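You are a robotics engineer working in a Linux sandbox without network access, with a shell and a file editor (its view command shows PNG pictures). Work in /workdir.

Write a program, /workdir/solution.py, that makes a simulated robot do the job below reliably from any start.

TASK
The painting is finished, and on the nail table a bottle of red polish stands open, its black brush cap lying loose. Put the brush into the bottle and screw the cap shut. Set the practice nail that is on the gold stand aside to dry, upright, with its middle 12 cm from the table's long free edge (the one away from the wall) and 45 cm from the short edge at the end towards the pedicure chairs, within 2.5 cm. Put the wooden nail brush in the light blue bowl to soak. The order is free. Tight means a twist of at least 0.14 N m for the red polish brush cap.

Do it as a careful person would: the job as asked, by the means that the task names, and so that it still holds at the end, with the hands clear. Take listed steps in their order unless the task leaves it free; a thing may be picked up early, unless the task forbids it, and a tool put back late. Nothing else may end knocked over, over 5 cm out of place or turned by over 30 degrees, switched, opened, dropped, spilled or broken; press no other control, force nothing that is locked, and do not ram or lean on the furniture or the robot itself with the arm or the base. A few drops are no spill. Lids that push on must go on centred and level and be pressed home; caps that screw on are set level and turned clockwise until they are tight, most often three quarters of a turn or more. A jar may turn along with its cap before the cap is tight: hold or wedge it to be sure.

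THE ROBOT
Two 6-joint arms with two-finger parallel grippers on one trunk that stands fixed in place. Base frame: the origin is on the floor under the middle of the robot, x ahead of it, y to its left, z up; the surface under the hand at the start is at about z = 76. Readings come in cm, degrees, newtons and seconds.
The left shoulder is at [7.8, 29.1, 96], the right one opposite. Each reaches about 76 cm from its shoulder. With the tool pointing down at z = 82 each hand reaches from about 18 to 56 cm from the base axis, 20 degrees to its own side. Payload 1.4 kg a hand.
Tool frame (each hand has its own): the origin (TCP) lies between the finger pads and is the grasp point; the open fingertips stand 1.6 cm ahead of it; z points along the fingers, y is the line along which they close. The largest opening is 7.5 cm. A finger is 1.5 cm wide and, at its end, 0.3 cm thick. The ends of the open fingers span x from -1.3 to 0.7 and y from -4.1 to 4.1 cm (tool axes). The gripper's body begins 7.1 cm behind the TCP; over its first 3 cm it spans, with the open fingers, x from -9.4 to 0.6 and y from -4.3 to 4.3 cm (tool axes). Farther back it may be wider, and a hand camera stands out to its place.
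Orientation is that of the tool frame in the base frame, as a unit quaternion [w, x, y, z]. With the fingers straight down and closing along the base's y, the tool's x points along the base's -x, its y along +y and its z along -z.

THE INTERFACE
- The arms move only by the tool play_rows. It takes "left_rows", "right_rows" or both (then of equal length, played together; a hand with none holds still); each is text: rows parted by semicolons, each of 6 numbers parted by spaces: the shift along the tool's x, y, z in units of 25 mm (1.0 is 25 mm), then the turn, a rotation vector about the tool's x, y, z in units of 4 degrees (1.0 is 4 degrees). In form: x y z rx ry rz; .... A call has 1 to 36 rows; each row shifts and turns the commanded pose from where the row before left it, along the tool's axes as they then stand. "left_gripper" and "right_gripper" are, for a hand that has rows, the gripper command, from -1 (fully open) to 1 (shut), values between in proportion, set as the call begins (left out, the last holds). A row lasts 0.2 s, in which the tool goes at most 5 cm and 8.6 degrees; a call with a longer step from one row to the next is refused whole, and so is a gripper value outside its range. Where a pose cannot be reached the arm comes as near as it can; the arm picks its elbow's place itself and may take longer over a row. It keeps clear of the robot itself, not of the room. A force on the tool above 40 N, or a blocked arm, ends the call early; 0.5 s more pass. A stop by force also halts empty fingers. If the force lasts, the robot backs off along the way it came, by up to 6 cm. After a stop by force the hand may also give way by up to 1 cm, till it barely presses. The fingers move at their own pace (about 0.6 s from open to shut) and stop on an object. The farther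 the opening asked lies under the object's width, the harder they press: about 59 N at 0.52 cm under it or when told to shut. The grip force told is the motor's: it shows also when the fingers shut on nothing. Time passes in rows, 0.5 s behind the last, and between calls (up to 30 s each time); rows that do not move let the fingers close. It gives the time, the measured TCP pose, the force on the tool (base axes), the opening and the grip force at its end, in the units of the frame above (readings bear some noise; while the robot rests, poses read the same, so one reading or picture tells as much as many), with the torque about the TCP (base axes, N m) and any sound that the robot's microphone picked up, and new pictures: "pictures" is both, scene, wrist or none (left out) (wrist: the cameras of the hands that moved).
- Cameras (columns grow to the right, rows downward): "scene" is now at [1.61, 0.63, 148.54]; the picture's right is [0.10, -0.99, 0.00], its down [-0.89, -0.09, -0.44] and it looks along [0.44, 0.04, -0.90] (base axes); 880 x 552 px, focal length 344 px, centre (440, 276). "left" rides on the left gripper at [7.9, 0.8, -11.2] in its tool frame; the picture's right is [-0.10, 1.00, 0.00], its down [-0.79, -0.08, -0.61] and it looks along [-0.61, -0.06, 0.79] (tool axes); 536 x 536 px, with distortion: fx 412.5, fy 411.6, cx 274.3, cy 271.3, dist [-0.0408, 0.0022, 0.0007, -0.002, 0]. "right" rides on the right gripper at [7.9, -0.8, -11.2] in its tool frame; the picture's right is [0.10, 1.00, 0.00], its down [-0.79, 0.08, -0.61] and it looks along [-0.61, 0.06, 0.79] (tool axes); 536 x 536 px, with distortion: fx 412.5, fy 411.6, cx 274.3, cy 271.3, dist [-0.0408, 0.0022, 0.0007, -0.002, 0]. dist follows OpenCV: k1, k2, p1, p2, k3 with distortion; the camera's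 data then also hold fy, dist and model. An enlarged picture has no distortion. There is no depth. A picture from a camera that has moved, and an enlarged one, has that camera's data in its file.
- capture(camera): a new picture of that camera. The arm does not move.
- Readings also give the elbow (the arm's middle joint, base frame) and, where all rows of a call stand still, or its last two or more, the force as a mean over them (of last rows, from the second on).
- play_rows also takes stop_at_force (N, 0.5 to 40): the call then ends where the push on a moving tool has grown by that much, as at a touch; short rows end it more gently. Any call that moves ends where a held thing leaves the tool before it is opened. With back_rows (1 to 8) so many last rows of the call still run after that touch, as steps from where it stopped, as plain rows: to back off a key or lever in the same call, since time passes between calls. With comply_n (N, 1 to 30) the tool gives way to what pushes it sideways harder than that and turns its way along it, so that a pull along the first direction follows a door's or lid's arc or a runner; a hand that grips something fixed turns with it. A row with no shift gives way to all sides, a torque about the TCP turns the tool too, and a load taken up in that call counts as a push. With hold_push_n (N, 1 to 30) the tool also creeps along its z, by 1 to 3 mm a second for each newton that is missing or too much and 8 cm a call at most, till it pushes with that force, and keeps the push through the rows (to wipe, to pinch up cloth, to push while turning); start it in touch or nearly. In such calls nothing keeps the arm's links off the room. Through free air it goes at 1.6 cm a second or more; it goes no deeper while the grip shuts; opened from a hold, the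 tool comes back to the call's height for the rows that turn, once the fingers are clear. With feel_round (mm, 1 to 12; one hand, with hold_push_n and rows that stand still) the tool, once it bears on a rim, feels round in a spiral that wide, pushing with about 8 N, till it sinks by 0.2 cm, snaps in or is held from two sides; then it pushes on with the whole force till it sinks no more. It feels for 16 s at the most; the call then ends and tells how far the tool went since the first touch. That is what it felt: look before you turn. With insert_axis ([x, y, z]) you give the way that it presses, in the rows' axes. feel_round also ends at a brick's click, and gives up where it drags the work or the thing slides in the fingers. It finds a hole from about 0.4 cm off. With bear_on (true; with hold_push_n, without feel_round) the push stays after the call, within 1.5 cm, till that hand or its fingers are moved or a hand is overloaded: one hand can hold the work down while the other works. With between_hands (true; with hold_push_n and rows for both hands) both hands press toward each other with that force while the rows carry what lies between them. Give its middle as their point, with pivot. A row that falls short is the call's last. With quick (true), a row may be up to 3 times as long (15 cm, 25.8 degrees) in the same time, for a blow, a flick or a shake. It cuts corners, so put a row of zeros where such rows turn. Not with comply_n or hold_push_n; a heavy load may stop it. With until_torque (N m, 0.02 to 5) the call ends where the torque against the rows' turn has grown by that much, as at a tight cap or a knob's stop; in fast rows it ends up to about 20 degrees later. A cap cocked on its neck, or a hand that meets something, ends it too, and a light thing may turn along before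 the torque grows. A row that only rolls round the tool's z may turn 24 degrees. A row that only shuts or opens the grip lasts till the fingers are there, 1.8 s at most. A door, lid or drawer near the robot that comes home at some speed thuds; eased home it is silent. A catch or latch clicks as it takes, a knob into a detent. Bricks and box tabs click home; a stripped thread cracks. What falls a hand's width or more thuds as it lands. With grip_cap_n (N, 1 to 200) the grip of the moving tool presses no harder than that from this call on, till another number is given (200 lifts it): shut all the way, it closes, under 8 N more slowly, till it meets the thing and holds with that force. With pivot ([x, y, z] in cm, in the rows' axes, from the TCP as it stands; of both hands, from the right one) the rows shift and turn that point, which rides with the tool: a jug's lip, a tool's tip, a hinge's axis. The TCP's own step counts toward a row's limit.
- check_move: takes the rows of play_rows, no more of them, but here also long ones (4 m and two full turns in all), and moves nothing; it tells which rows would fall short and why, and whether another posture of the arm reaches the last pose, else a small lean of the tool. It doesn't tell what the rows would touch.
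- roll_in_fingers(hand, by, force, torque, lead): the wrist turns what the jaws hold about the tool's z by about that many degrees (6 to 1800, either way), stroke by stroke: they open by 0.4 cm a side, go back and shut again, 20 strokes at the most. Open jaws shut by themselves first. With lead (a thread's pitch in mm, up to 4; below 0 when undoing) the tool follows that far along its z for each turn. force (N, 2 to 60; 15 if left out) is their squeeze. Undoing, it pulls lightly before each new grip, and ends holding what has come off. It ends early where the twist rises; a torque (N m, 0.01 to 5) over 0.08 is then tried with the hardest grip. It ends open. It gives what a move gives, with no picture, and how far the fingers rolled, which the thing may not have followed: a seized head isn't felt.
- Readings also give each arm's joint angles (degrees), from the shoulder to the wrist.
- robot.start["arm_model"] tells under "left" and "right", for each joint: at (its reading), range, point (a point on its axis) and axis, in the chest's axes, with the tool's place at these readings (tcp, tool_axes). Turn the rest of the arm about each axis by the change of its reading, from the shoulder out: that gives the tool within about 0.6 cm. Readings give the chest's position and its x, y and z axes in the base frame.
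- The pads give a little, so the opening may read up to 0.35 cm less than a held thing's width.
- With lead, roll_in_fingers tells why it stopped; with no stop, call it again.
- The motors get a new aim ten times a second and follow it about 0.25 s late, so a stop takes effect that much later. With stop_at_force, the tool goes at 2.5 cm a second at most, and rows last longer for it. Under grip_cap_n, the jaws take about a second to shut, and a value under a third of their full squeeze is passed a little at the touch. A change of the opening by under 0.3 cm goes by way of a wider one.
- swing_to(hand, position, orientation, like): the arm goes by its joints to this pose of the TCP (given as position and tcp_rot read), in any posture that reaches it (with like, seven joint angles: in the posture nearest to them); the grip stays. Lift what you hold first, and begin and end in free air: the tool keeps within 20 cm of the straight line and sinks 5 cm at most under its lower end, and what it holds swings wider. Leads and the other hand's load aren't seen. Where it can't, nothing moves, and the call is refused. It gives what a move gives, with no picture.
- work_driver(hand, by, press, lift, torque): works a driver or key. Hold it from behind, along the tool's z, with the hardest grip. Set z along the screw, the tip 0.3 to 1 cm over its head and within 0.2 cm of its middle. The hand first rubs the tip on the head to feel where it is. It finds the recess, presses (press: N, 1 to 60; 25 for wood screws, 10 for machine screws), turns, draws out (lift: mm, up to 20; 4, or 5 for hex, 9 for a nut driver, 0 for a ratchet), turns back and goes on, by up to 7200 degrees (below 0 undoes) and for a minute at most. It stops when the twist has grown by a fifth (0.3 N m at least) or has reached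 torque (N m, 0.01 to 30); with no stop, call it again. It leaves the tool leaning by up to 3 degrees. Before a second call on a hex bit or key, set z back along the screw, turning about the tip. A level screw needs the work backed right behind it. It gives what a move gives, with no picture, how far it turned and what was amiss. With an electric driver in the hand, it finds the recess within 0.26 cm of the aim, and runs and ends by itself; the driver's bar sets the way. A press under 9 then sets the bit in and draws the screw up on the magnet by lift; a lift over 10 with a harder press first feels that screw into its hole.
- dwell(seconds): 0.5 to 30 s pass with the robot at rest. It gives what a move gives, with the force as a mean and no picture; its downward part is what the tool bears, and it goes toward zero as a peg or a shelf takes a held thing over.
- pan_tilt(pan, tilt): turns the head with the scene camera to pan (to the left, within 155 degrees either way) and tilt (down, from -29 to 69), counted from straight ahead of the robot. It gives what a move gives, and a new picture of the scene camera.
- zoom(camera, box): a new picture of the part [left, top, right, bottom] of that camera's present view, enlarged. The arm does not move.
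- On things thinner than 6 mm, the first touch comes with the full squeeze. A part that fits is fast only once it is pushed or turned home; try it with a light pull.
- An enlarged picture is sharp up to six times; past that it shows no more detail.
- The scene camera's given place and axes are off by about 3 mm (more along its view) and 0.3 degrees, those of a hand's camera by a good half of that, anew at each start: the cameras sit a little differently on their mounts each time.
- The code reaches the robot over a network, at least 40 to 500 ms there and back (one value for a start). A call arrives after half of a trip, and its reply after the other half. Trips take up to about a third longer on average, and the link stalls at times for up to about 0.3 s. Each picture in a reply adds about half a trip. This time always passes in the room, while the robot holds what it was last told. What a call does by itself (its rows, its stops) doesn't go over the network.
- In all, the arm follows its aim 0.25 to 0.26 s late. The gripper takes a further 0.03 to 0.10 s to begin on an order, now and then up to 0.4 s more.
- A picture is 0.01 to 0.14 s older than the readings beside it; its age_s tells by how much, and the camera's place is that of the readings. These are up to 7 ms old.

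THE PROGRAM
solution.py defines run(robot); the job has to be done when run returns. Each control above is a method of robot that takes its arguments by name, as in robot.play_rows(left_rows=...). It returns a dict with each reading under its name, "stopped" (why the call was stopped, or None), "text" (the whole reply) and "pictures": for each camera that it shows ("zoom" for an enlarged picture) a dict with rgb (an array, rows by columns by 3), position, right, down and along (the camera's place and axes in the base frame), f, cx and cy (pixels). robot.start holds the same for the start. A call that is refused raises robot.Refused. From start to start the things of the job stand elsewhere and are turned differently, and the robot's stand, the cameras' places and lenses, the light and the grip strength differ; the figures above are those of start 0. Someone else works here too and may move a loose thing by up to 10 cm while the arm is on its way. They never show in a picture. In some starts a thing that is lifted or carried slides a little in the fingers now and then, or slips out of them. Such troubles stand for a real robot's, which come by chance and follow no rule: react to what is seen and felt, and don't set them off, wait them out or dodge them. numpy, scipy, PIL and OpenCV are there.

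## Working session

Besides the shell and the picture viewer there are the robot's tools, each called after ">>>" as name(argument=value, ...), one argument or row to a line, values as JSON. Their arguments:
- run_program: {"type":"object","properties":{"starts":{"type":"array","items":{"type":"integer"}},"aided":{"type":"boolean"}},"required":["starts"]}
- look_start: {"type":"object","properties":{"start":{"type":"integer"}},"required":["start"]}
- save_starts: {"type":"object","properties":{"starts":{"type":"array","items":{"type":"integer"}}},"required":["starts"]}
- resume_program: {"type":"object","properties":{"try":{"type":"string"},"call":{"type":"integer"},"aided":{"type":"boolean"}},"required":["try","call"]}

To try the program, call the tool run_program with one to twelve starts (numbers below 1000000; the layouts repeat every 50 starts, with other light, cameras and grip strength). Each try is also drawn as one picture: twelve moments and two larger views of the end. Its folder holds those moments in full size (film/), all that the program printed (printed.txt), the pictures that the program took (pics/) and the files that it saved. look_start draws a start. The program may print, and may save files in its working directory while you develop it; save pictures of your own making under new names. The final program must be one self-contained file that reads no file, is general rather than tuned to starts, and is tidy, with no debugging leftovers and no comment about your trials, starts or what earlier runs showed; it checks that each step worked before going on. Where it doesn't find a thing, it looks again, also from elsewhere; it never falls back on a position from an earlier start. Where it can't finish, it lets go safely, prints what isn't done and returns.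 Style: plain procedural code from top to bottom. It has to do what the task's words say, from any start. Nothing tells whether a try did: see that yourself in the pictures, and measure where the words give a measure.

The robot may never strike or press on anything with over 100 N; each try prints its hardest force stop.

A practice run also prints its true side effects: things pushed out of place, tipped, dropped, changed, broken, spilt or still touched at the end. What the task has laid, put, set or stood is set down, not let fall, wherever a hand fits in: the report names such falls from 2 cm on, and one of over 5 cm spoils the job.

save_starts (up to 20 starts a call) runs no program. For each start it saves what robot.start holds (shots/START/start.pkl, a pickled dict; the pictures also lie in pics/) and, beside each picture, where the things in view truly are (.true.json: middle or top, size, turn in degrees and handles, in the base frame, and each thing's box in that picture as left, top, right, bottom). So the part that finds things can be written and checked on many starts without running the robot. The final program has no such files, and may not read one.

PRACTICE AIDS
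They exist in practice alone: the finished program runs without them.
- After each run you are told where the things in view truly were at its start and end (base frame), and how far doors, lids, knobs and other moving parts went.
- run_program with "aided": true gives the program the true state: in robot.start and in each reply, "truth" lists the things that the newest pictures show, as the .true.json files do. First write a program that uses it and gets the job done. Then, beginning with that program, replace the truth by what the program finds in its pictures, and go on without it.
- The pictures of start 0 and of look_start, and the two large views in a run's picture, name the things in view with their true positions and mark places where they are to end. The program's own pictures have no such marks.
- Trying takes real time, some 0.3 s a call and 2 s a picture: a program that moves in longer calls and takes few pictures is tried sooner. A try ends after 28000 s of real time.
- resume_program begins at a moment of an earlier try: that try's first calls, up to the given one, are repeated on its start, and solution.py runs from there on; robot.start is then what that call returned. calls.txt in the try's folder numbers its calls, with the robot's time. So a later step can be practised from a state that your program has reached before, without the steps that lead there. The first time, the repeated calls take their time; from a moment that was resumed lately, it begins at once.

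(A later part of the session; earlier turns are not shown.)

```bash
cd /workdir; cat src/e_plan.py src/f_survey.py
```

```text
# ---------------------------------------------------------------- choosing grasps and ways

TURNS = np.arange(0.0, 360, 15)
# How each thing is taken: the point that the fingers aim at, their opening, the bounds of its width,
# the squeeze in newtons, and in how many of the turns it is the same to them.
HOLDS = {
    "cap": dict(point=[0, 0, 1.1], opening=3.8, widths=(1.6, 2.5), squeeze=50, alike=1),
    "stand": dict(point=[0, 0, 1.0], opening=5.2, widths=(3.1, 4.1), squeeze=20, alike=len(TURNS)),
    "brush": dict(point=[0, 0, 2.3], opening=7.0, widths=(2.8, 5.2), squeeze=25, alike=2),
    "bowl": dict(point=[0, 6.5, 5.4], opening=3.8, widths=(0.15, 2.2), squeeze=10, alike=len(TURNS)),
    **dict.fromkeys(BOTTLES, dict(point=[0, 0, 2.0], opening=4.9, widths=(2.9, 3.8), squeeze=45, alike=len(TURNS))),
}
# Yaws, rolls and distances from the middle, where the fingers have a choice of them.
SKEWS = {"cap": ([0, 180, -22, 22, 158, 202], [0, -12, 12], [0]),
         "brush": ([0, -15, 15, -30, 30], [0, -12, 12, -24, 24], [0, 2.5, 4.2]),
         "bowl": ([0, 180], [0], [0])}
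EASE = 3.7  # what is in the way is slid aside by no more than this
LEAVING = 5.4  # the fingers open no wider than this to let go
TOUCH = 0.2  # how far the tool is sent beyond what it is to touch
CAP_LEAN = -33  # with this lean the cap can be brought upright without the camera meeting the table


def grasps_of(name):
    """Poses of the tool in a thing's own frame, and the yaw, lean, roll and distance from the middle of each."""
    hold, rest = HOLDS[name], resting_pose(name, 0, 0)
    leans = [CAP_LEAN] * (name == "cap") + [-15, 0, 15, 28, 38, 45, 51]
    yaws, rolls, offsets = SKEWS.get(name, [[0]] * 3)
    kinds = np.array(list(itertools.product(yaws, leans, rolls, offsets)), float)
    poses = pose_at(placed(hold["point"] - kinds[:, 3:] * [1, 0, 0], rest), tool_axes(*kinds.T[:3]))
    points = hand_points("left", hold["opening"])
    sunk = np.maximum(TABLE_Z - placed(points, poses)[..., 2].min(1), 0)
    poses = shifted(poses, (sunk / poses[:, 2, 2])[:, None] * poses[:, :3, 2])
    if name == "brush":  # a skewed hand has to come down with a finger on either side of it
        x, y, z = np.moveaxis(placed(points, poses), -1, 0)
        beside = (abs(x) < 5) & (z < TABLE_Z + 3.4)
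        across = np.sign(points[:, 1])
        left, right = [np.where(beside & (across == side), side * y, 4).min(1) for side in (1, -1)]
        fits = left + right > 4.7
        poses, kinds = shifted(poses, np.outer(right - left, [0, 0.5, 0]))[fits], kinds[fits]
    return np.linalg.inv(rest) @ poses, kinds


def pose_costs(world, hand, poses, width, space):
    """How awkward each pose of the tool is: by the joints' play, the room round it and any setback there."""
    flat = poses.reshape(-1, 4, 4)
    costs = np.full(len(flat), np.inf)
    hopeful = np.flatnonzero(inverse(hand, flat)[1] > -8)
    points = hand_points(hand, width)
    for first in range(0, len(hopeful), 1000):
        some = hopeful[first:first + 1000]
        spare = joints_for(world, hand, flat[some])[1]
        clear = clearance(space, hand_cloud(hand, flat[some], points))
        costs[some] = np.where((spare > 3) & (clear > 0.4), 25 / spare.clip(3, 30) + 3 / clear.clip(0.4, 4), np.inf)
    for mishap in world[hand]["mishaps"]:
        alike = abs(flat - mishap)[:, :3, :3].max((1, 2)) < 0.15
        costs += 3 * (alike & (distance(origin(flat), origin(mishap)) < 2.5))
    return costs.reshape(poses.shape[:-2])


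def drying_place(world):
    return world["table"]["corner"] + world["table"]["axes"] @ [12, 45]


def free_spots(world, space, start, end, room=7.5, most=20):
    """Bare places on the table with room round them, those with the least detour first."""
    ground = grid_points(MAP_CORNER, MAP_SHAPE, 1 / CELL)
    clear = np.min([space[0], CELL * ndimage.distance_transform_edt(world["bare"]) + 1,
                    table_margin(world, ground) - 1.5, distance(ground, drying_place(world))], 0)
    step = int(room / 0.75)
    spots = ground[::step, ::step][clear[::step, ::step] > room]
    detours = distance(spots, start) + distance(spots, end)
    order = np.argsort(detours)[:most]
    return spots[order], detours[order]


def grip_costs(world, name, place, space):
    """How awkward a thing at this place is to grip: by hand, turn of the thing that changes nothing, and grasp."""
    hold = HOLDS[name]
    sources = spun(resting_pose(name, *place), TURNS[::len(TURNS) // hold["alike"]])
    poses = sources[:, None] @ grasps_of(name)[0]
    return sources, np.array([pose_costs(world, hand, poses, hold["opening"], space) for hand in SIDE])


def plan_room(world, name):
    """If a bottle or the bowl hems a thing in: that neighbour, and hand, source, grasp and step to ease it aside."""
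    things, place = world["things"], world["things"][name]
    neighbours = [other for other in sorted(things.keys() & (BOTTLES | {"bowl"}) - world["eased"] - {name})
                  if distance(things[other], place) < 14]
    best, plan = min(grip_costs(world, name, place, free_space(world, name))[1].min(), 60) - 6, None
    if best < 4 or grip_costs(world, name, place, free_space(world, name, *neighbours))[1].min() > best:
        return None
    for other in neighbours:
        space, start = free_space(world, other), things[other]
        sources, take = grip_costs(world, other, start, space)
        for step in EASE * heading(TURNS[::2]):
            skins = placed(skin_points(other), shifted(sources[0], np.outer([0, 0.5, 1], step)))
            before, midway, after = clearance(space, skins)
            if after < 1 or midway < min(before, 1) or table_margin(world, start + step) < 5:
                continue
            way = np.max([take, *[grip_costs(world, other, start + part * step, space)[1] for part in (0.5, 1)]], 0)
            eased = {**world, "things": {**things, other: start + step}}
            closeness = distance(start, place) / distance(start + step, place)  # counts if this alone frees no grasp
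            cost = way.min() + min(grip_costs(eased, name, place, free_space(eased, name))[1].min(), 60 * closeness)
            if cost < best:
                side, source, grasp = np.unravel_index(way.argmin(), way.shape)
                best, plan = cost, (other, list(SIDE)[side], sources[source], grasps_of(other)[0][grasp], step)
                note(" room", other, step, way.min(), cost)  # DEBUG
    return plan


def plan_carry(world, name, targets, into=None):
    """The hand, its pose at the grasp, where the thing is to go, and whether that is one of the targets.

    Otherwise it is a stop from which the other hand or another grasp gets it there more easily."""
    grasps, kinds = grasps_of(name)
    hold, space = HOLDS[name], free_space(world, name)
    width = min(hold["opening"], LEAVING)

    def costs(poses, chosen, room=space):
        """By hand, pose of the thing and grasp."""
        table = np.full((2, *poses.shape[:-2], len(grasps)), np.inf)
        for row, hand, some in zip(table, SIDE, np.broadcast_to(chosen, (2, len(grasps)))):
            row[..., some] = pose_costs(world, hand, poses[..., None, :, :] @ grasps[some], width, room)
        return table

    dislike = (wrap(2 * kinds[:, 0]) / 30) ** 2 + ((kinds[:, 1:] / [50, 10, 2]) ** 2).sum(1)
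    turns = TURNS.reshape(hold["alike"], -1).T
    sources, take = grip_costs(world, name, world["things"][name], space)
    take = take + dislike
    taken = np.isfinite(take.min(1)) & (take.min(1).argsort(1).argsort(1) < 12)
    last = (kinds == [180, CAP_LEAN, 0, 0]).all(1) if name == "cap" else (taken | (dislike < 1)) & (kinds[:, 3] == 0)
    put = costs(targets, last, free_space(world, name, into))
    if np.isinf(put.min()):
        raise RuntimeError("neither hand can bring the %s to its place" % name)
    direct = take.min(1) + put.min(1)
    spots, detours = free_spots(world, space, origin(sources[0]), origin(targets[0]))
    if direct.min() > 9 and len(spots):
        stops = np.array([spun(resting_pose(name, *spot[:2]), alike) for spot in spots for alike in turns])
        rest = costs(stops, taken | last)
        onward = (rest.min(2) + dislike + put.min(1)[:, None]).min((0, 2)).clip(0, 50)
        total = take.min(1)[:, None] + rest.min(2) + (onward + 0.03 * detours.repeat(len(turns)))[:, None]
        note("plan", name, direct.min(), total.min(), take.min((1, 2)), put.min((1, 2)))  # DEBUG
        if total.min() < direct.min():
            side, stop, grasp = np.unravel_index(total.argmin(), total.shape)
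            source, target = sources[take[side, :, grasp].argmin()], stops[stop, rest[side, stop, :, grasp].argmin()]
            note(" relay", list(SIDE)[side], kinds[grasp], origin(target), onward[stop])  # DEBUG
            return list(SIDE)[side], source, grasps[grasp], target, False
    if np.isinf(direct.min()):
        raise RuntimeError("neither hand can get at the " + name)
    side, grasp = np.unravel_index(direct.argmin(), direct.shape)
    source, target = sources[take[side, :, grasp].argmin()], targets[put[side, :, grasp].argmin()]
    note(" direct", name, list(SIDE)[side], kinds[grasp], direct.min())  # DEBUG
    return list(SIDE)[side], source, grasps[grasp], target, True


def lifted_way(hand, way, points, space, tops, floor):
    """The way raised until the points clear everything and keep above floor, and what it costs.

    Tops tells how high the things reach with each further quarter of a cm as a margin."""
    cloud = hand_cloud(hand, way, points)
    under, cells = cloud[..., 2].min(1), cell_of(cloud)
    lift = np.maximum(TABLE_Z + floor - under, 0)
    gone = np.r_[0, np.cumsum(distance(cloud[1:], cloud[:-1]).max(1))]
    first, last = clearance(space, (cloud + lift[:, None, None] * UP)[[0, -1]])
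    margin = np.minimum(first + 0.12 * gone, last + 0.12 * (gone[-1] - gone)) - 0.3
    top = tops[np.clip(4 * margin, 0, len(tops) - 1).astype(int)[:, None], cells[..., 0], cells[..., 1]]
    height = ndimage.maximum_filter1d(under + np.maximum(lift, (top - cloud[..., 2]).max(1)), 3)
    height = np.minimum(np.maximum.accumulate(height), np.maximum.accumulate(height[::-1])[::-1])
    return raised(way, height - under), height.max() + height.mean() + 0.08 * gone[-1]


def travel(world, hand, goal, floor):
    """Rise, and cross to above the goal, with the hand and its load at least floor over the table.

    A load stays over the table, and is taken round what stands between rather than high over it."""
    start, load = true_pose(world, hand), world[hand]["load"]
    joints = np.linspace(read_joints(world, hand), joints_for(world, hand, goal)[0], 33)
    direct = nudged(forward(hand, joints)[0], pose_error(world, hand, joints))
    direct[:, 2, 3] = np.linspace(start[2, 3], goal[2, 3], 33)
    points, swerves = hand_points(hand, opening(world, hand)), np.zeros((1, 3))
    if load:
        points = np.vstack([points, placed(skin_points(load["name"]), load["pose"])])
        if distance(origin(start), origin(goal)) > 6:
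            swerves = np.vstack([swerves, 6 * heading(TURNS[::4]), 13 * heading(TURNS[1::3])])
    space = free_space(world)
    tops = TABLE_Z + CELL * np.array([(space < margin / 4).sum(0) for margin in range(8)])
    early = np.interp(np.arange(33), [0, 8, 24], [0, 1, 0])[:, None]
    ways = []
    for first, second in itertools.product(swerves, swerves):
        bent = shifted(direct, early * first + early[::-1] * second)
        way, cost = lifted_way(hand, bent, points, space, tops, floor)
        if load:
            cost += 5 * (max(4 - inverse(hand, way)[1].min(), 0) + max(5 - table_margin(world, origin(way)).min(), 0))
        ways.append((cost, way))
    way = min(ways, key=lambda found: found[0])[1]
    note("  travel", hand, floor, placed(points, way)[..., 2].min(1).max() - TABLE_Z, level=1 if len(ways) > 1 else 2)  # DEBUG
    joints = joints_for(world, hand, way)[0]
    lengths = np.linalg.norm(np.diff(origin(way), axis=0), axis=1)
    rows = np.maximum(lengths / (2 if load else 3.5), abs(np.diff(joints, axis=0)).max(1) / 7)
    clock = np.r_[0, np.cumsum(rows + 1e-6)]
    ticks = np.linspace(0, clock[-1], int(clock[-1]) + 2)
    rise = joints_for(world, hand, line(start, way[0], 1.5 if load else 2.5))[0]
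    drive(world, hand, np.vstack([rise, np.transpose([np.interp(ticks, clock, angles) for angles in joints.T])]))
    if world[hand]["stopped"]:
        restate_aim(world, hand)


# ---------------------------------------------------------------- looking round

HIGH = 12.0  # an empty hand crosses the table at this height
FOUND = 0.5  # the least fit at which a thing counts as seen


def arm_solids(world):
    """Boxes round the upper arms and forearms."""
    cube = box_points(*[(-4.5, 4.5)] * 3, 9)
    points = [forward(hand, read_joints(world, hand))[1] for hand in SIDE]
    return [np.vstack([arm[link] + cube, arm[link + 1] + cube]) for arm in points for link in (1, 2)]


def hold_out(world, hand, azimuth, reach, height, lean=5, yaw=0):
    """Bring the hand to a place in free air, told from its shoulder."""
    pose = pose_at(shoulder(hand) * [1, 1, 0] + reach * heading(azimuth) + (TABLE_Z + height) * UP,
                   tool_axes(azimuth + yaw, lean))
    if np.linalg.norm(origin(pose) - origin(true_pose(world, hand))) > 4:
        travel(world, hand, pose, HIGH + 2)


def park(world):
    """Turn both arms out to the sides, along the table's edge."""
    facing = 0 if world["table"] is None else bearing(world["table"]["axes"][:, 0])
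    for hand, side in SIDE.items():
        hold_out(world, hand, np.clip(facing + 90 * side, -135, 135), 29, 26, 20)


def turn_head(world, pan):
    reply = world["robot"].pan_tilt(pan=float(pan), tilt=55)
    return tinted(world, "scene", reply["pictures"]["scene"])


def scene_look(world):
    return tinted(world, "scene", world["robot"].capture(camera="scene")["pictures"]["scene"])


def work_area(world):
    """Points of the table within about an arm's length."""
    ground = grid_points(MAP_CORNER, MAP_SHAPE, 1 / CELL)[::4, ::4]
    near = np.minimum(*[distance(ground, shoulder(hand)) for hand in SIDE]) < 76
    return ground[near & (np.hypot(ground[..., 0], ground[..., 1]) < 82) & (table_margin(world, ground) > 0)]


def find_table(world):
    """Measure the table, and leave the head turned to where the work is."""
    facing = 0.0
    for _ in range(2):
        park(world)
        world["table"] = fit_table([turn_head(world, facing + pan) for pan in (0, -45, 45)])
        if world["table"] is None:
            raise RuntimeError("the table is not seen")
        facing = bearing(world["table"]["axes"][:, 0])
        if abs(facing) < 15:
            break
    turn_head(world, bearing(work_area(world).mean(0)))


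def scene_tiles(world, view):
    """Enlarged pictures that together cover the work area."""
    size = np.array(view["rgb"].shape[1::-1])
    tile = size * min(view["f"] / 1100, 1)
    area = work_area(world)
    pixels = project(view, area[abs((area - area.mean(0))[:, :2] @ world["table"]["axes"][:, 1]) < 50])
    low, high = pixels.min(0).clip(0, size - tile), (pixels.max(0) - tile).clip(0, size - tile)
    lefts, tops = [np.linspace(a, b, int(np.ceil(abs(b - a) / (0.85 * c))) + 1) for a, b, c in zip(low, high, tile)]
    for left in lefts:
        for top in tops:
            box = [int(left), int(top), int(left + tile[0]), int(top + tile[1])]
            yield tinted(world, "scene", world["robot"].zoom(camera="scene", box=box)["pictures"]["zoom"])


def note_things(world, pictures, view=None):
    """Add what these pictures show of the things not yet found; the scene view serves for a closer look."""
    things = world["things"]
    for name in PARTS:
        if name in things or (name == "capped bottle" and (not world["seated"] or {"bottle", "cap"} <= things.keys())) \
                or (name in ("bottle", "cap") and "capped bottle" in things):
            continue
        place, fits = find_thing(world, pictures, name)
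        if max(fits) > FOUND / 2 and view is not None and name in ("bottle", "capped bottle", "cap"):
            close = enlarge(world, "scene", view, [*place[:2], TABLE_Z + 3], 6)
            place, fits = fit_resting(tinted(world, "scene", close), name, place)
        if min(fits) > FOUND:
            things[name] = place
        world.setdefault("fits", {})[name] = np.array(fits)  # DEBUG
    if "capped bottle" in things:
        things.pop("bottle", None)
        things.pop("cap", None)


def look_over(world):
    """Search the work area with the scene camera for things, and for spots to steer the hands by."""
    view = scene_look(world)
    tiles = list(scene_tiles(world, view))
    for spot in np.vstack([find_spots(tile, 130) for tile in tiles]):
        if not (distance(world["spots"], spot) < 0.4).any():
            world["spots"] = np.vstack([world["spots"], spot])
    note_things(world, tiles, view)
    return view


def look_from_hand(world, hand):
    """Pictures of the work area from several poses of a hand, which also teach the arm's faults."""
    side = SIDE[hand]
    middle = bearing(work_area(world).mean(0) - shoulder(hand))
    pictures = []
    for swing, reach, lean, yaw in ((15, 28, 5, 0), (0, 34, -10, -70), (-10, 44, 30, 0), (15, 38, 0, 60)):
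        hold_out(world, hand, middle + side * swing, reach, 17, lean, side * yaw)
        pictures.append(tinted(world, hand, hand_look(world, hand)))
    park(world)
    return pictures


def look_behind(world, place):
    """Pictures from either side of what a thing at this place hides from the scene camera."""
    hidden = np.r_[place[:2], TABLE_Z] + 11 * heading(bearing(place))
    pictures = []
    for hand, side in SIDE.items():
        yaw = bearing(place) - 90 * side
        poses = pose_at(hidden + (HIGH + 2) * UP - 1.5 * heading(yaw), tool_axes(yaw, 0, [0, -15, 15, -30, 30]))
        for pose in poses[joints_for(world, hand, poses)[1] > 3][:1]:
            travel(world, hand, pose, HIGH + 2)
            pictures.append(tinted(world, hand, hand_look(world, hand)))
            park(world)
    return pictures


def all_found(world):
    things = world["things"].keys()
    return {"stand", "brush", "bowl"} <= things and ("capped bottle" in things or {"bottle", "cap"} <= things)


def draw_map(world, views):
    world["clutter"] = clutter_heights(world, views)
    ground = grid_points(MAP_CORNER, MAP_SHAPE, 1 / CELL)
    bare = np.any([sample(paint(view, "table"), project(view, ground)) > 0 for view in views], 0)
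    world["bare"] = ndimage.binary_closing(ndimage.binary_opening(bare), iterations=6)


def survey(world):
    """Find the things anew: with the arms to the sides, then ahead, then with the hands' cameras."""
    park(world)
    world["things"] = {}
    views = [look_over(world)]
    if not all_found(world):
        for hand in SIDE:
            hold_out(world, hand, 0, 44, 30, 30)
        views.append(look_over(world))
        park(world)
    if not all_found(world) and "bowl" in world["things"]:
        note_things(world, look_behind(world, world["things"]["bowl"]))
    for hand in SIDE:
        if not all_found(world):
            note_things(world, look_from_hand(world, hand))
    draw_map(world, views)
    note("survey", *[x for n, p in world["things"].items() for x in ("|", n, p[:2].round(1), world["fits"][n]) if n not in world.get("was", {}) or distance(p, world["was"][n]) > 0.4], "missing", [n for n in world.get("was", {}) if n not in world["things"]]); world["was"] = dict(world["things"])  # DEBUG


def check_places(world, picture):
    """Object if the picture shows bare table where a thing should stand, unless that has proved a false alarm."""
    bare = (paint(picture, "table") > 0) & ~silhouette(picture, arm_solids(world))
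    for name, place in world["things"].items():
        points = placed(PARTS[name][0][1], resting_pose(name, *place))
        depth = (points.mean(0) - picture["position"]) @ picture["along"]
        patch = cv2.distanceTransform((bare & silhouette(picture, [points])).astype(np.uint8), cv2.DIST_L2, 3).max()
        note("   bare", name, patch * depth / picture["f"], level=1 if patch * depth / picture["f"] > 0.35 else 3)  # DEBUG
        if patch * depth / picture["f"] > 0.65 and all(distance(place, old) > 0.6 for old in world["doubted"]):
            world["doubted"].append(place)
            raise RuntimeError("the %s is no longer where it was" % name)


def watch(world, hand):
    """Check the scene, and give the picture of the hand's camera."""
    check_places(world, scene_look(world))
    return tinted(world, hand, hand_look(world, hand))


def find_again(world, picture, name):
    """How far a hand's picture shows a thing from where it is thought to be."""
    place, fits = fit_resting(picture, name, world["things"][name])
    shift = (place - world["things"][name]) * [1, 1, 0]
    note("  again", name, place - world["things"][name], np.array(fits))  # DEBUG
    if min(fits) < FOUND / 2 or np.linalg.norm(shift) > 1.5:
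        raise RuntimeError("the %s is not where it was seen" % name)
    return shift
```

```bash
cd /workdir; cat src/g_work.py
```

```text
# ---------------------------------------------------------------- taking and setting down

LOW = 2.0  # a load is carried at this height where nothing is in its way
EMPTY = 0.6  # fingers that shut farther than this hold nothing


def pick_up(world, hand, name, source, grasp):
    hold, pose = HOLDS[name], source @ grasp
    travel(world, hand, pose, HIGH)
    set_fingers(world, hand, hold["opening"])
    watch(world, hand)
    move(world, hand, raised(pose, 4.5))
    shift = find_again(world, watch(world, hand), name)
    pose, source = shifted(pose, shift), shifted(source, shift)
    settle(world, hand, raised(pose, 4), 0.4)
    settle(world, hand, raised(pose, 1.2), 0.25)
    beyond = 0.55 if name == "stand" else TOUCH  # its foot is so flat that the fingertips have to meet the table
    if np.linalg.norm(move(world, hand, raised(pose, -beyond), 0.5, touching=True)) > beyond + 0.7:
        raise RuntimeError("the fingers do not get down round the " + name)
    del world["things"][name]
    width = set_fingers(world, hand, 0, hold["squeeze"])
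    note(" grip", name, width, origin(true_pose(world, hand)) - origin(pose), world["reply"][hand + "_contact_force"])  # DEBUG
    if not hold["widths"][0] < width < hold["widths"][1]:
        set_fingers(world, hand, hold["opening"])
        raise RuntimeError("the fingers have not got hold of the " + name)
    world[hand]["load"] = {"name": name, "pose": np.linalg.inv(grasp), "source": source, "sliding": False, "tries": 0}


def check_load(world, hand):
    name = world[hand]["load"]["name"]
    if opening(world, hand) < EMPTY:
        raise RuntimeError("the %s has slipped out of the fingers" % name)


def tool_for(world, hand, target):
    """The pose of the tool that gives its load the target pose."""
    return target @ np.linalg.inv(world[hand]["load"]["pose"])


def release(world, hand):
    name = world[hand]["load"]["name"]
    set_fingers(world, hand, min(HOLDS[name]["opening"], LEAVING))
    world[hand]["load"] = None
    move(world, hand, raised(true_pose(world, hand), 5), 1.0)


def set_down(world, hand, target, floor=LOW, beyond=TOUCH):
    pose = tool_for(world, hand, target)
    travel(world, hand, pose, floor)
    check_load(world, hand)
    watch(world, hand)
    settle(world, hand, raised(pose, 1.5), 0.3)
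    move(world, hand, raised(pose, -beyond), 0.4, touching=True)
    note(" down", origin(true_pose(world, hand)) - origin(raised(pose, -beyond)))  # DEBUG
    release(world, hand)


def ease_aside(world, name, hand, source, grasp, step):
    """Slide a thing a little way along the table; only the open bottle may be moved more than once."""
    pick_up(world, hand, name, source, grasp)
    world[hand]["load"]["sliding"] = True
    world["eased"] |= {name} - {"bottle"}
    goal = shifted(true_pose(world, hand), step - TOUCH * UP)
    miss = move(world, hand, goal, 0.3, touching=True)
    move(world, hand, shifted(goal, -miss * [1, 1, 0]), 0.3, touching=True)
    note(" eased", name, miss, origin(true_pose(world, hand)) - origin(goal), truth_of(world, hand, name if name in NM else "bottle"))  # DEBUG
    release(world, hand)


def carry(world, name, targets, into=None):
    """Take a thing a stage on its way; gives hand and target if it is now held for the last one."""
    room = plan_room(world, name)
    if room:
        ease_aside(world, *room)
        return None, None
    hand, source, grasp, target, final = plan_carry(world, name, targets, into)
    pick_up(world, hand, name, source, grasp)
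    if final:
        return hand, target
    set_down(world, hand, target)
    return None, None


def put_away(world, hand):
    """Set a hand's load down on a place that is seen to be free, or back where it came from."""
    load = world[hand]["load"]
    name, before, clutter = load["name"], world["things"], world["clutter"]
    travel(world, hand, true_pose(world, hand), LOW)
    world["things"] = {}
    view = look_over(world)
    world["things"].pop(name, None)
    draw_map(world, [view])
    here = origin(true_pose(world, hand))
    spots = free_spots(world, free_space(world), here, here, 6, 40)[0]
    world["things"], world["clutter"] = {**before, **world["things"]}, clutter
    space = free_space(world)
    stops = np.concatenate([[load["source"]], *[spun(resting_pose(name, *spot[:2]), TURNS) for spot in spots]])
    costs = pose_costs(world, hand, tool_for(world, hand, stops), LEAVING, space)
    costs[0] = 0 if clearance(space, placed(skin_points(name), stops[0])) > 0.3 and costs[0] < 20 else 50
    set_down(world, hand, stops[(costs + 0.1 * distance(origin(stops), here)).argmin()])


def let_go(world):
    """After a setback, free both hands of what they still hold.

    What has slipped from a low hand is on the table already, even if the fingers have caught it again."""
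    if world["holder"]:
        part_hands(world)
    for hand in SIDE:
        load = world[hand]["load"]
        if load:
            slipped = "left the tool" in (world["reply"]["stopped"] or "")
            take_reply(world, hand, world["robot"].dwell(seconds=1))
            height = origin(true_pose(world, hand) @ load["pose"])[2] - origin(load["source"])[2]
            load["tries"] += 1
            if opening(world, hand) < EMPTY and not load["sliding"]:
                world[hand]["load"] = None
            elif load["sliding"] or (slipped and height < LOW + 1.5) or load["tries"] > 3:
                release(world, hand)
            else:
                put_away(world, hand)


# ---------------------------------------------------------------- putting the cap on

CAP_RIM = NECK_TOP - CAP_SEAT  # this far over its seat the cap meets the neck's rim
TIP_RIM = CAP_RIM + STEM_LENGTH  # and this far over it the brush's tip does
PUSH = 0.9  # how far the tool is sent beyond the seat to try it


def close_look(world, hand, point, times):
    """An enlarged picture of a point from a hand's camera."""
    wide = hand_look(world, hand)
    read, error = read_pose(world, hand), pose_error(world, hand, read_joints(world, hand))
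    return tinted(world, hand, displaced(enlarge(world, hand, wide, point, times), read, error))


def measure_cap(world, hand):
    """Find how the cap lies in the fingers."""
    tool, held = true_pose(world, hand), world[hand]["load"]["pose"]
    picture = close_look(world, hand, origin(tool @ held), 1.8)
    tool = true_pose(world, hand)

    def pose_of(numbers):
        return tool @ nudged(np.eye(4), numbers) @ held

    numbers, _ = fit_outline([picture], PARTS["cap"], pose_of, np.zeros(6), [0.5, 0.3, 0.5, 2, 8, 2],
                             (1.0, 0.6, 0.3, 0.2, 0.12, 0.08, 0.06))
    note(" in hand", numbers, _[0], "tilt", np.degrees(np.arccos(pose_of(numbers)[2, 2])), truth_of(world, hand, "cap"))  # DEBUG
    keep("cap%d" % world["reply"]["time_s"], (picture, tool, held, truth_of(world, hand, "cap")))  # DEBUG
    world[hand]["load"]["pose"] = nudged(np.eye(4), numbers) @ held


def sight_bottle(world, hand, foot):
    """The middle of the bottle's foot, corrected by what a hand's camera sees of it from the side."""
    picture = close_look(world, hand, foot + 1.5 * UP, 2.8)
    found, shares = fit_outline([picture], [("reddish", POLISH_BODY)], lambda point: pose_at(point, np.eye(3)), foot,
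                                [0.3, 0.3, 0.3], (0.8, 0.5, 0.3, 0.2, 0.12, 0.08))
    note(" sight", found - foot, shares[0], origin(true_pose(world, hand)) - found)  # DEBUG
    keep("sight%d" % world["reply"]["time_s"], (picture, true_pose(world, hand), world[hand]["load"], foot, truth_of(world, hand, "cap", "bottle")))  # DEBUG
    seen = shares[0, 0] > 0.25 and np.linalg.norm(found - foot) < 1.2
    return foot + seen * (found - foot) * [1, 1, 0.6]  # the glass blurs the polish's top and bottom


def dab(world, hand, pose, rim, depth, slack, most):
    """Dab the cap down here and there round its seat until it sinks by depth past the height of rim.

    Gives the place where it did, or None. The camera tells sideways places better than near and far."""
    offsets = grid_points([-0.75, -0.75], (61, 61), 40).reshape(-1, 3) * [1, 1, 0]
    sideways = offsets @ pose[:3, 1]
    chance = np.exp(-(offsets ** 2).sum(1) / (2 * (0.12 + slack) ** 2) - sideways ** 2 / (2 * 0.15 ** 2))
    bias, felt = np.zeros(3), rim

    def go(offset, height):
        move(world, hand, shifted(pose, offset - bias + height * UP), 0.2, touching=True)
        return origin(true_pose(world, hand)) - origin(pose)

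    for count in range(most):
        offset = offsets[ndimage.gaussian_filter(chance.reshape(61, 61), 25 * slack).argmax()]
        go(offset, felt + 0.8)
        above = go(offset, felt + 0.3)
        bias[2] += np.clip(above[2] - felt - 0.3, -0.15, 0.15)
        below = go(offset, felt - 0.35)
        if below[2] < felt - 0.1 or count == 0:
            below = go(offset, felt - 0.8)
        if 0.28 < felt - below[2] < depth:
            below = go(offset, felt - depth - 0.6)
        note("  dab", count, offset[:2], above, below, miss_of(world, hand, pose), level=1 if below[2] < felt - 0.28 or count == 0 else 2)  # DEBUG
        if below[2] < felt - depth:
            return below * [1, 1, 0]
        if below[2] > rim + 0.6:
            break
        met = (above + below) / 2
        felt, bias = (felt + below[2]) / 2, bias + 0.5 * (met - offset) * [1, 1, 0]
        chance *= 1 - 0.8 * np.exp(-(distance(offsets, met) / slack) ** 4)
    return None


def seating(world, hand, foot, axes):
    """The pose of the tool at which its cap, with these axes, sits on the bottle."""
    return tool_for(world, hand, pose_at(foot + CAP_SEAT * UP, axes))


def line_up(world, hand, foot, axes):
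    """Bring the cap before the bottle, sight both, and lift the brush over the neck; gives the bottle's foot."""
    pose = seating(world, hand, foot, axes)
    outlooks = shifted(pose, (TIP_RIM - 1) * UP - np.outer([5, 3.5, 2.5], heading(bearing(pose[:3, 2]))))
    free = np.isfinite(pose_costs(world, hand, outlooks, 2.2, free_space(world)))
    outlook = outlooks[free.argmax()] if free.any() else raised(pose, TIP_RIM + 1)
    travel(world, hand, outlook, LOW)
    check_load(world, hand)
    watch(world, hand)
    move(world, hand, outlook)
    measure_cap(world, hand)
    foot = sight_bottle(world, hand, foot)
    travel(world, hand, raised(seating(world, hand, foot, axes), TIP_RIM + 1.2), NECK_TOP + 1.2)
    check_places(world, scene_look(world))
    return foot


def lower_cap(world, hand, foot, axes):
    """Feel the brush into the neck, then the cap onto it; tells whether it sits there and bears a push."""
    offset = dab(world, hand, seating(world, hand, foot, axes), TIP_RIM, 0.7, 0.2, 12)
    if offset is None:
        return False
    for most in (5, 10, 30):
        miss = move(world, hand, shifted(seating(world, hand, foot, axes), offset / 2 + 1.4 * UP), 0.25, touching=True)
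        note(" entered", miss)  # DEBUG
        foot = sight_bottle(world, hand, foot)
        seat = seating(world, hand, foot, axes)
        if miss[2] > 0.85 or distance(origin(seat), origin(true_pose(world, hand))) > 0.8:
            return False
        sunk = dab(world, hand, seat, CAP_RIM, 0.28, 0.1, most)
        if sunk is not None:
            miss = move(world, hand, shifted(seat, sunk - PUSH * UP), 0.2, touching=True)
            note(" pushed", miss, miss_of(world, hand, seat))  # DEBUG
            move(world, hand, raised(true_pose(world, hand), -TOUCH), 0.2, touching=True)
            return miss[2] > PUSH / 2
    return False


def bottle_hangs_on(world, hand):
    """Whether the hand's camera sees the bottle's polish right under the lifted cap."""
    picture = tinted(world, hand, hand_look(world, hand))
    body = placed(POLISH_BODY - CAP_SEAT * UP, true_pose(world, hand) @ world[hand]["load"]["pose"])
    note(" hangs on", (paint(picture, "reddish")[silhouette(picture, [body])] > 0).mean())  # DEBUG
    return (paint(picture, "reddish")[silhouette(picture, [body])] > 0).mean() > 0.3


def put_cap_on(world, hand, seat):
    """Set the held cap on the bottle. If in doubt, lift it: one that has caught the thread takes the bottle along."""
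    travel(world, hand, true_pose(world, hand), LOW)
    check_load(world, hand)
    measure_cap(world, hand)
    axes = seat[:3, :3]
    foot = line_up(world, hand, origin(seat) - CAP_SEAT * UP, axes)
    height = true_pose(world, hand)[2, 3]
    if not lower_cap(world, hand, foot, axes):
        pose = true_pose(world, hand)
        move(world, hand, raised(pose, height - pose[2, 3]), 0.5, touching=True)
        if not bottle_hangs_on(world, hand):
            raise RuntimeError("the cap does not go down on the bottle")
        move(world, hand, raised(seating(world, hand, foot, axes), -TOUCH), 0.4, touching=True)
    world.update(seated=True, turned=0, tight=False)
    release(world, hand)


# ---------------------------------------------------------------- screwing it shut

YAWS = np.arange(0.0, 360, 10)
THREAD, EARLY = 360, 240  # degrees from seated to shut: the usual, and too few
FIRM = 0.55  # N m: well over the twist that counts as tight, as the joints' friction blurs the reading


def tip_grip(foot, yaws, lean, height, back=0.0):
    """The pose with the fingertips round the bottle's axis at this height, or drawn back from there."""
    axes = tool_axes(yaws, lean)
    return pose_at(foot + height * UP - (0.8 + back) * axes[..., 2], axes)


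def holding(foot, yaws):
    return tip_grip(foot, yaws, -41, 2.3)


def turning(foot, yaws, back=0.0):
    """With the same yaw, the turning hand comes from the side opposite the holding one."""
    return tip_grip(foot, yaws, 65, 6.6, back)


def plan_screwing(world):
    """The best place for the bottle, the hand that holds it, that hand's yaw, and a stroke's first and last."""
    space = free_space(world, "capped bottle")
    here = np.r_[world["things"]["capped bottle"][:2], TABLE_Z]
    feet = np.vstack([here, free_spots(world, space, here, here, 4.5, 150)[0]])[:, None]
    trouble = 5.0 * (distance(feet, here) > 0) + 0.05 * distance(feet, here)
    plans = []
    for holder, turner in OTHER.items():
        hold = pose_costs(world, holder, holding(feet, YAWS), HOLDS["capped bottle"]["opening"], space)
        twist = np.maximum(*[pose_costs(world, turner, turning(feet, YAWS, back), 3.6, space) for back in (0, 5)])
        for first, last in ((3, -3), (3, -1), (2, -2), (1, -3)):
            steps = np.arange(first, last - 1, -1)
            costs = trouble + hold + np.max([np.roll(twist, -step, 1) for step in steps], 0) + 12 / (first - last)
            spot, yaw = np.unravel_index(costs.argmin(), costs.shape)
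            plans.append((costs.min(), feet[spot, 0], holder, *(YAWS[yaw] + [0, 10 * first, 10 * last])))
    cost, *plan = min(plans, key=lambda found: found[0])
    note("screwing", cost, *plan)  # DEBUG
    if np.isinf(cost):
        raise RuntimeError("there is no place where both hands get at the bottle")
    return plan


def twist_between(world, holder):
    """The twist that the hands bear against each other."""
    return (world["reply"][OTHER[holder] + "_ft_torque"][2] - world["reply"][holder + "_ft_torque"][2]) / 2


def leave_cap(world, hand):
    """Take the strain off the joints, then open the fingers."""
    if opening(world, hand) < 3:
        play(world, hand, [read_joints(world, hand) + world[hand]["sag"]] * 2)
        set_fingers(world, hand, 3.6)


def stroke(world, foot, first, last):
    """Grip the cap anew and turn it from one yaw to the other; tells whether the twist rose on the way."""
    holder, turner = world["holder"], OTHER[world["holder"]]
    leave_cap(world, turner)
    settle(world, turner, turning(foot, first), 0.2)
    if not 1.4 < set_fingers(world, turner, 0) < 2.5:
        raise RuntimeError("the fingers have not got hold of the cap")
    slack = max(twist_between(world, holder), 0)
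    step = np.sign(last - first) * (10 if world["turned"] + first - last < THREAD - 30 else 2.5)
    state(world, turner, "grip %.2f" % slack, turning(foot, first)); world["tw"] = [slack]; world.setdefault("rel0", world["rel"][0])  # DEBUG
    for yaw in np.arange(first, last, step):
        poses = turning(foot - TOUCH * UP, yaw + step * np.arange(1, 4) / 3)
        drive(world, turner, joints_for(world, turner, poses)[0], touching=True)
        world["turned"] -= step
        world["tw"].append(twist_between(world, holder)); world["tw"][-1] > FIRM and state(world, turner, "tw %.2f" % world["tw"][-1], turning(foot, yaw))  # DEBUG
        if twist_between(world, holder) - slack > FIRM:
            note(" firm", world["turned"], np.array(world["tw"]), world["rel0"], world["rel"][0])  # DEBUG
            return True
    note(" stroke", world["turned"], np.array(world["tw"]), level=2)  # DEBUG
    return False


def held_foot(world):
    holder = world["holder"]
    return np.r_[origin(true_pose(world, holder) @ world[holder]["load"]["pose"])[:2], TABLE_Z]


def part_hands(world):
    """Take the turning hand off the cap, then the holding one off the bottle."""
    holder, turner = world["holder"], OTHER[world["holder"]]
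    if distance(origin(true_pose(world, turner)), held_foot(world)) < 3.5:
        leave_cap(world, turner)
        pose = true_pose(world, turner)
        move(world, turner, shifted(pose, -5 * pose[:3, 2]), 1.0)
    set_fingers(world, holder, HOLDS["capped bottle"]["opening"])
    world["holder"] = None
    release(world, holder)


def screw_cap(world, foot, holder, yaw, first, last):
    """Hold the bottle on the table with one hand, and turn the cap with the other until it is tight."""
    turner = OTHER[holder]
    pick_up(world, holder, "capped bottle", pose_at(foot, np.eye(3)), holding(np.zeros(3), yaw))
    world["holder"] = holder
    ready = turning(held_foot(world), first, 5)
    travel(world, turner, ready, HIGH)
    set_fingers(world, turner, 3.6)
    watch(world, turner)
    settle(world, turner, ready, 0.4)
    mismatch = sight_bottle(world, turner, held_foot(world)) - held_foot(world)
    for least in (EARLY, 0):
        while not stroke(world, held_foot(world) + mismatch, first, last):
            if world["turned"] > 3 * THREAD:
                world["turned"] = 0
                raise RuntimeError("the cap does not get tight")
        if world["turned"] >= least:
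            break
        while world["turned"] > -30:  # it binds early, as a cocked cap does: back it off and start the thread anew
            stroke(world, held_foot(world) + mismatch, last, first)
        world["turned"] = 0
    print("The cap is tight after %d degrees, at %.2f N m." % (world["turned"], twist_between(world, holder)))
    world["tight"] = True
    part_hands(world)


def polish_shut(world):
    return world["tight"] and "capped bottle" in world["things"] and world["home"] is None


def shift_bottle(world, place):
    hand, target = carry(world, "capped bottle", spun(resting_pose("bottle", *place[:2]), TURNS))
    if hand:
        set_down(world, hand, target)
    return hand is not None


def shut_polish(world):
    """Do the next stage: cap on, bottle to where both hands get at it, cap tight, bottle back."""
    place = world["things"].get("capped bottle")
    if place is None:
        need(world, "bottle", "cap")
        seats = spun(raised(resting_pose("bottle", *world["things"]["bottle"]), CAP_SEAT), TURNS)
        hand, seat = carry(world, "cap", seats, "bottle")
        if hand:
            put_cap_on(world, hand, seat)
    elif world["tight"]:
        if shift_bottle(world, world["home"]):
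            world["home"] = None
    else:
        foot, *grips = plan_screwing(world)
        if distance(foot, place) == 0:
            screw_cap(world, foot, *grips)
        else:
            if world["home"] is None:
                world["home"] = place
            shift_bottle(world, foot)


# ---------------------------------------------------------------- the nail brush and the practice nail

def need(world, *names):
    for name in names:
        if name not in world["things"]:
            raise RuntimeError("the %s is not found" % name)


def brush_soaks(world):
    things = world["things"]
    return {"brush", "bowl"} <= things.keys() and distance(things["brush"], things["bowl"]) < 3.5


def soak_brush(world):
    need(world, "brush", "bowl")
    hand, target = carry(world, "brush", spun(raised(resting_pose("bowl", *world["things"]["bowl"]), 1.7), TURNS))
    if hand:
        set_down(world, hand, target, 7.5, 0.4)


def nail_dries(world):
    return "stand" in world["things"] and distance(world["things"]["stand"], drying_place(world)) < 1


def dry_nail(world):
    need(world, "stand")
    place, bottle = drying_place(world), world["things"].get("capped bottle")
    if bottle is not None and distance(bottle, place) < 4.5:
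        for spot in free_spots(world, free_space(world), bottle, bottle, 6, 1)[0]:
            shift_bottle(world, spot)
        return
    hand, target = carry(world, "stand", spun(resting_pose("stand", *place), TURNS))
    if hand:
        set_down(world, hand, target)
```

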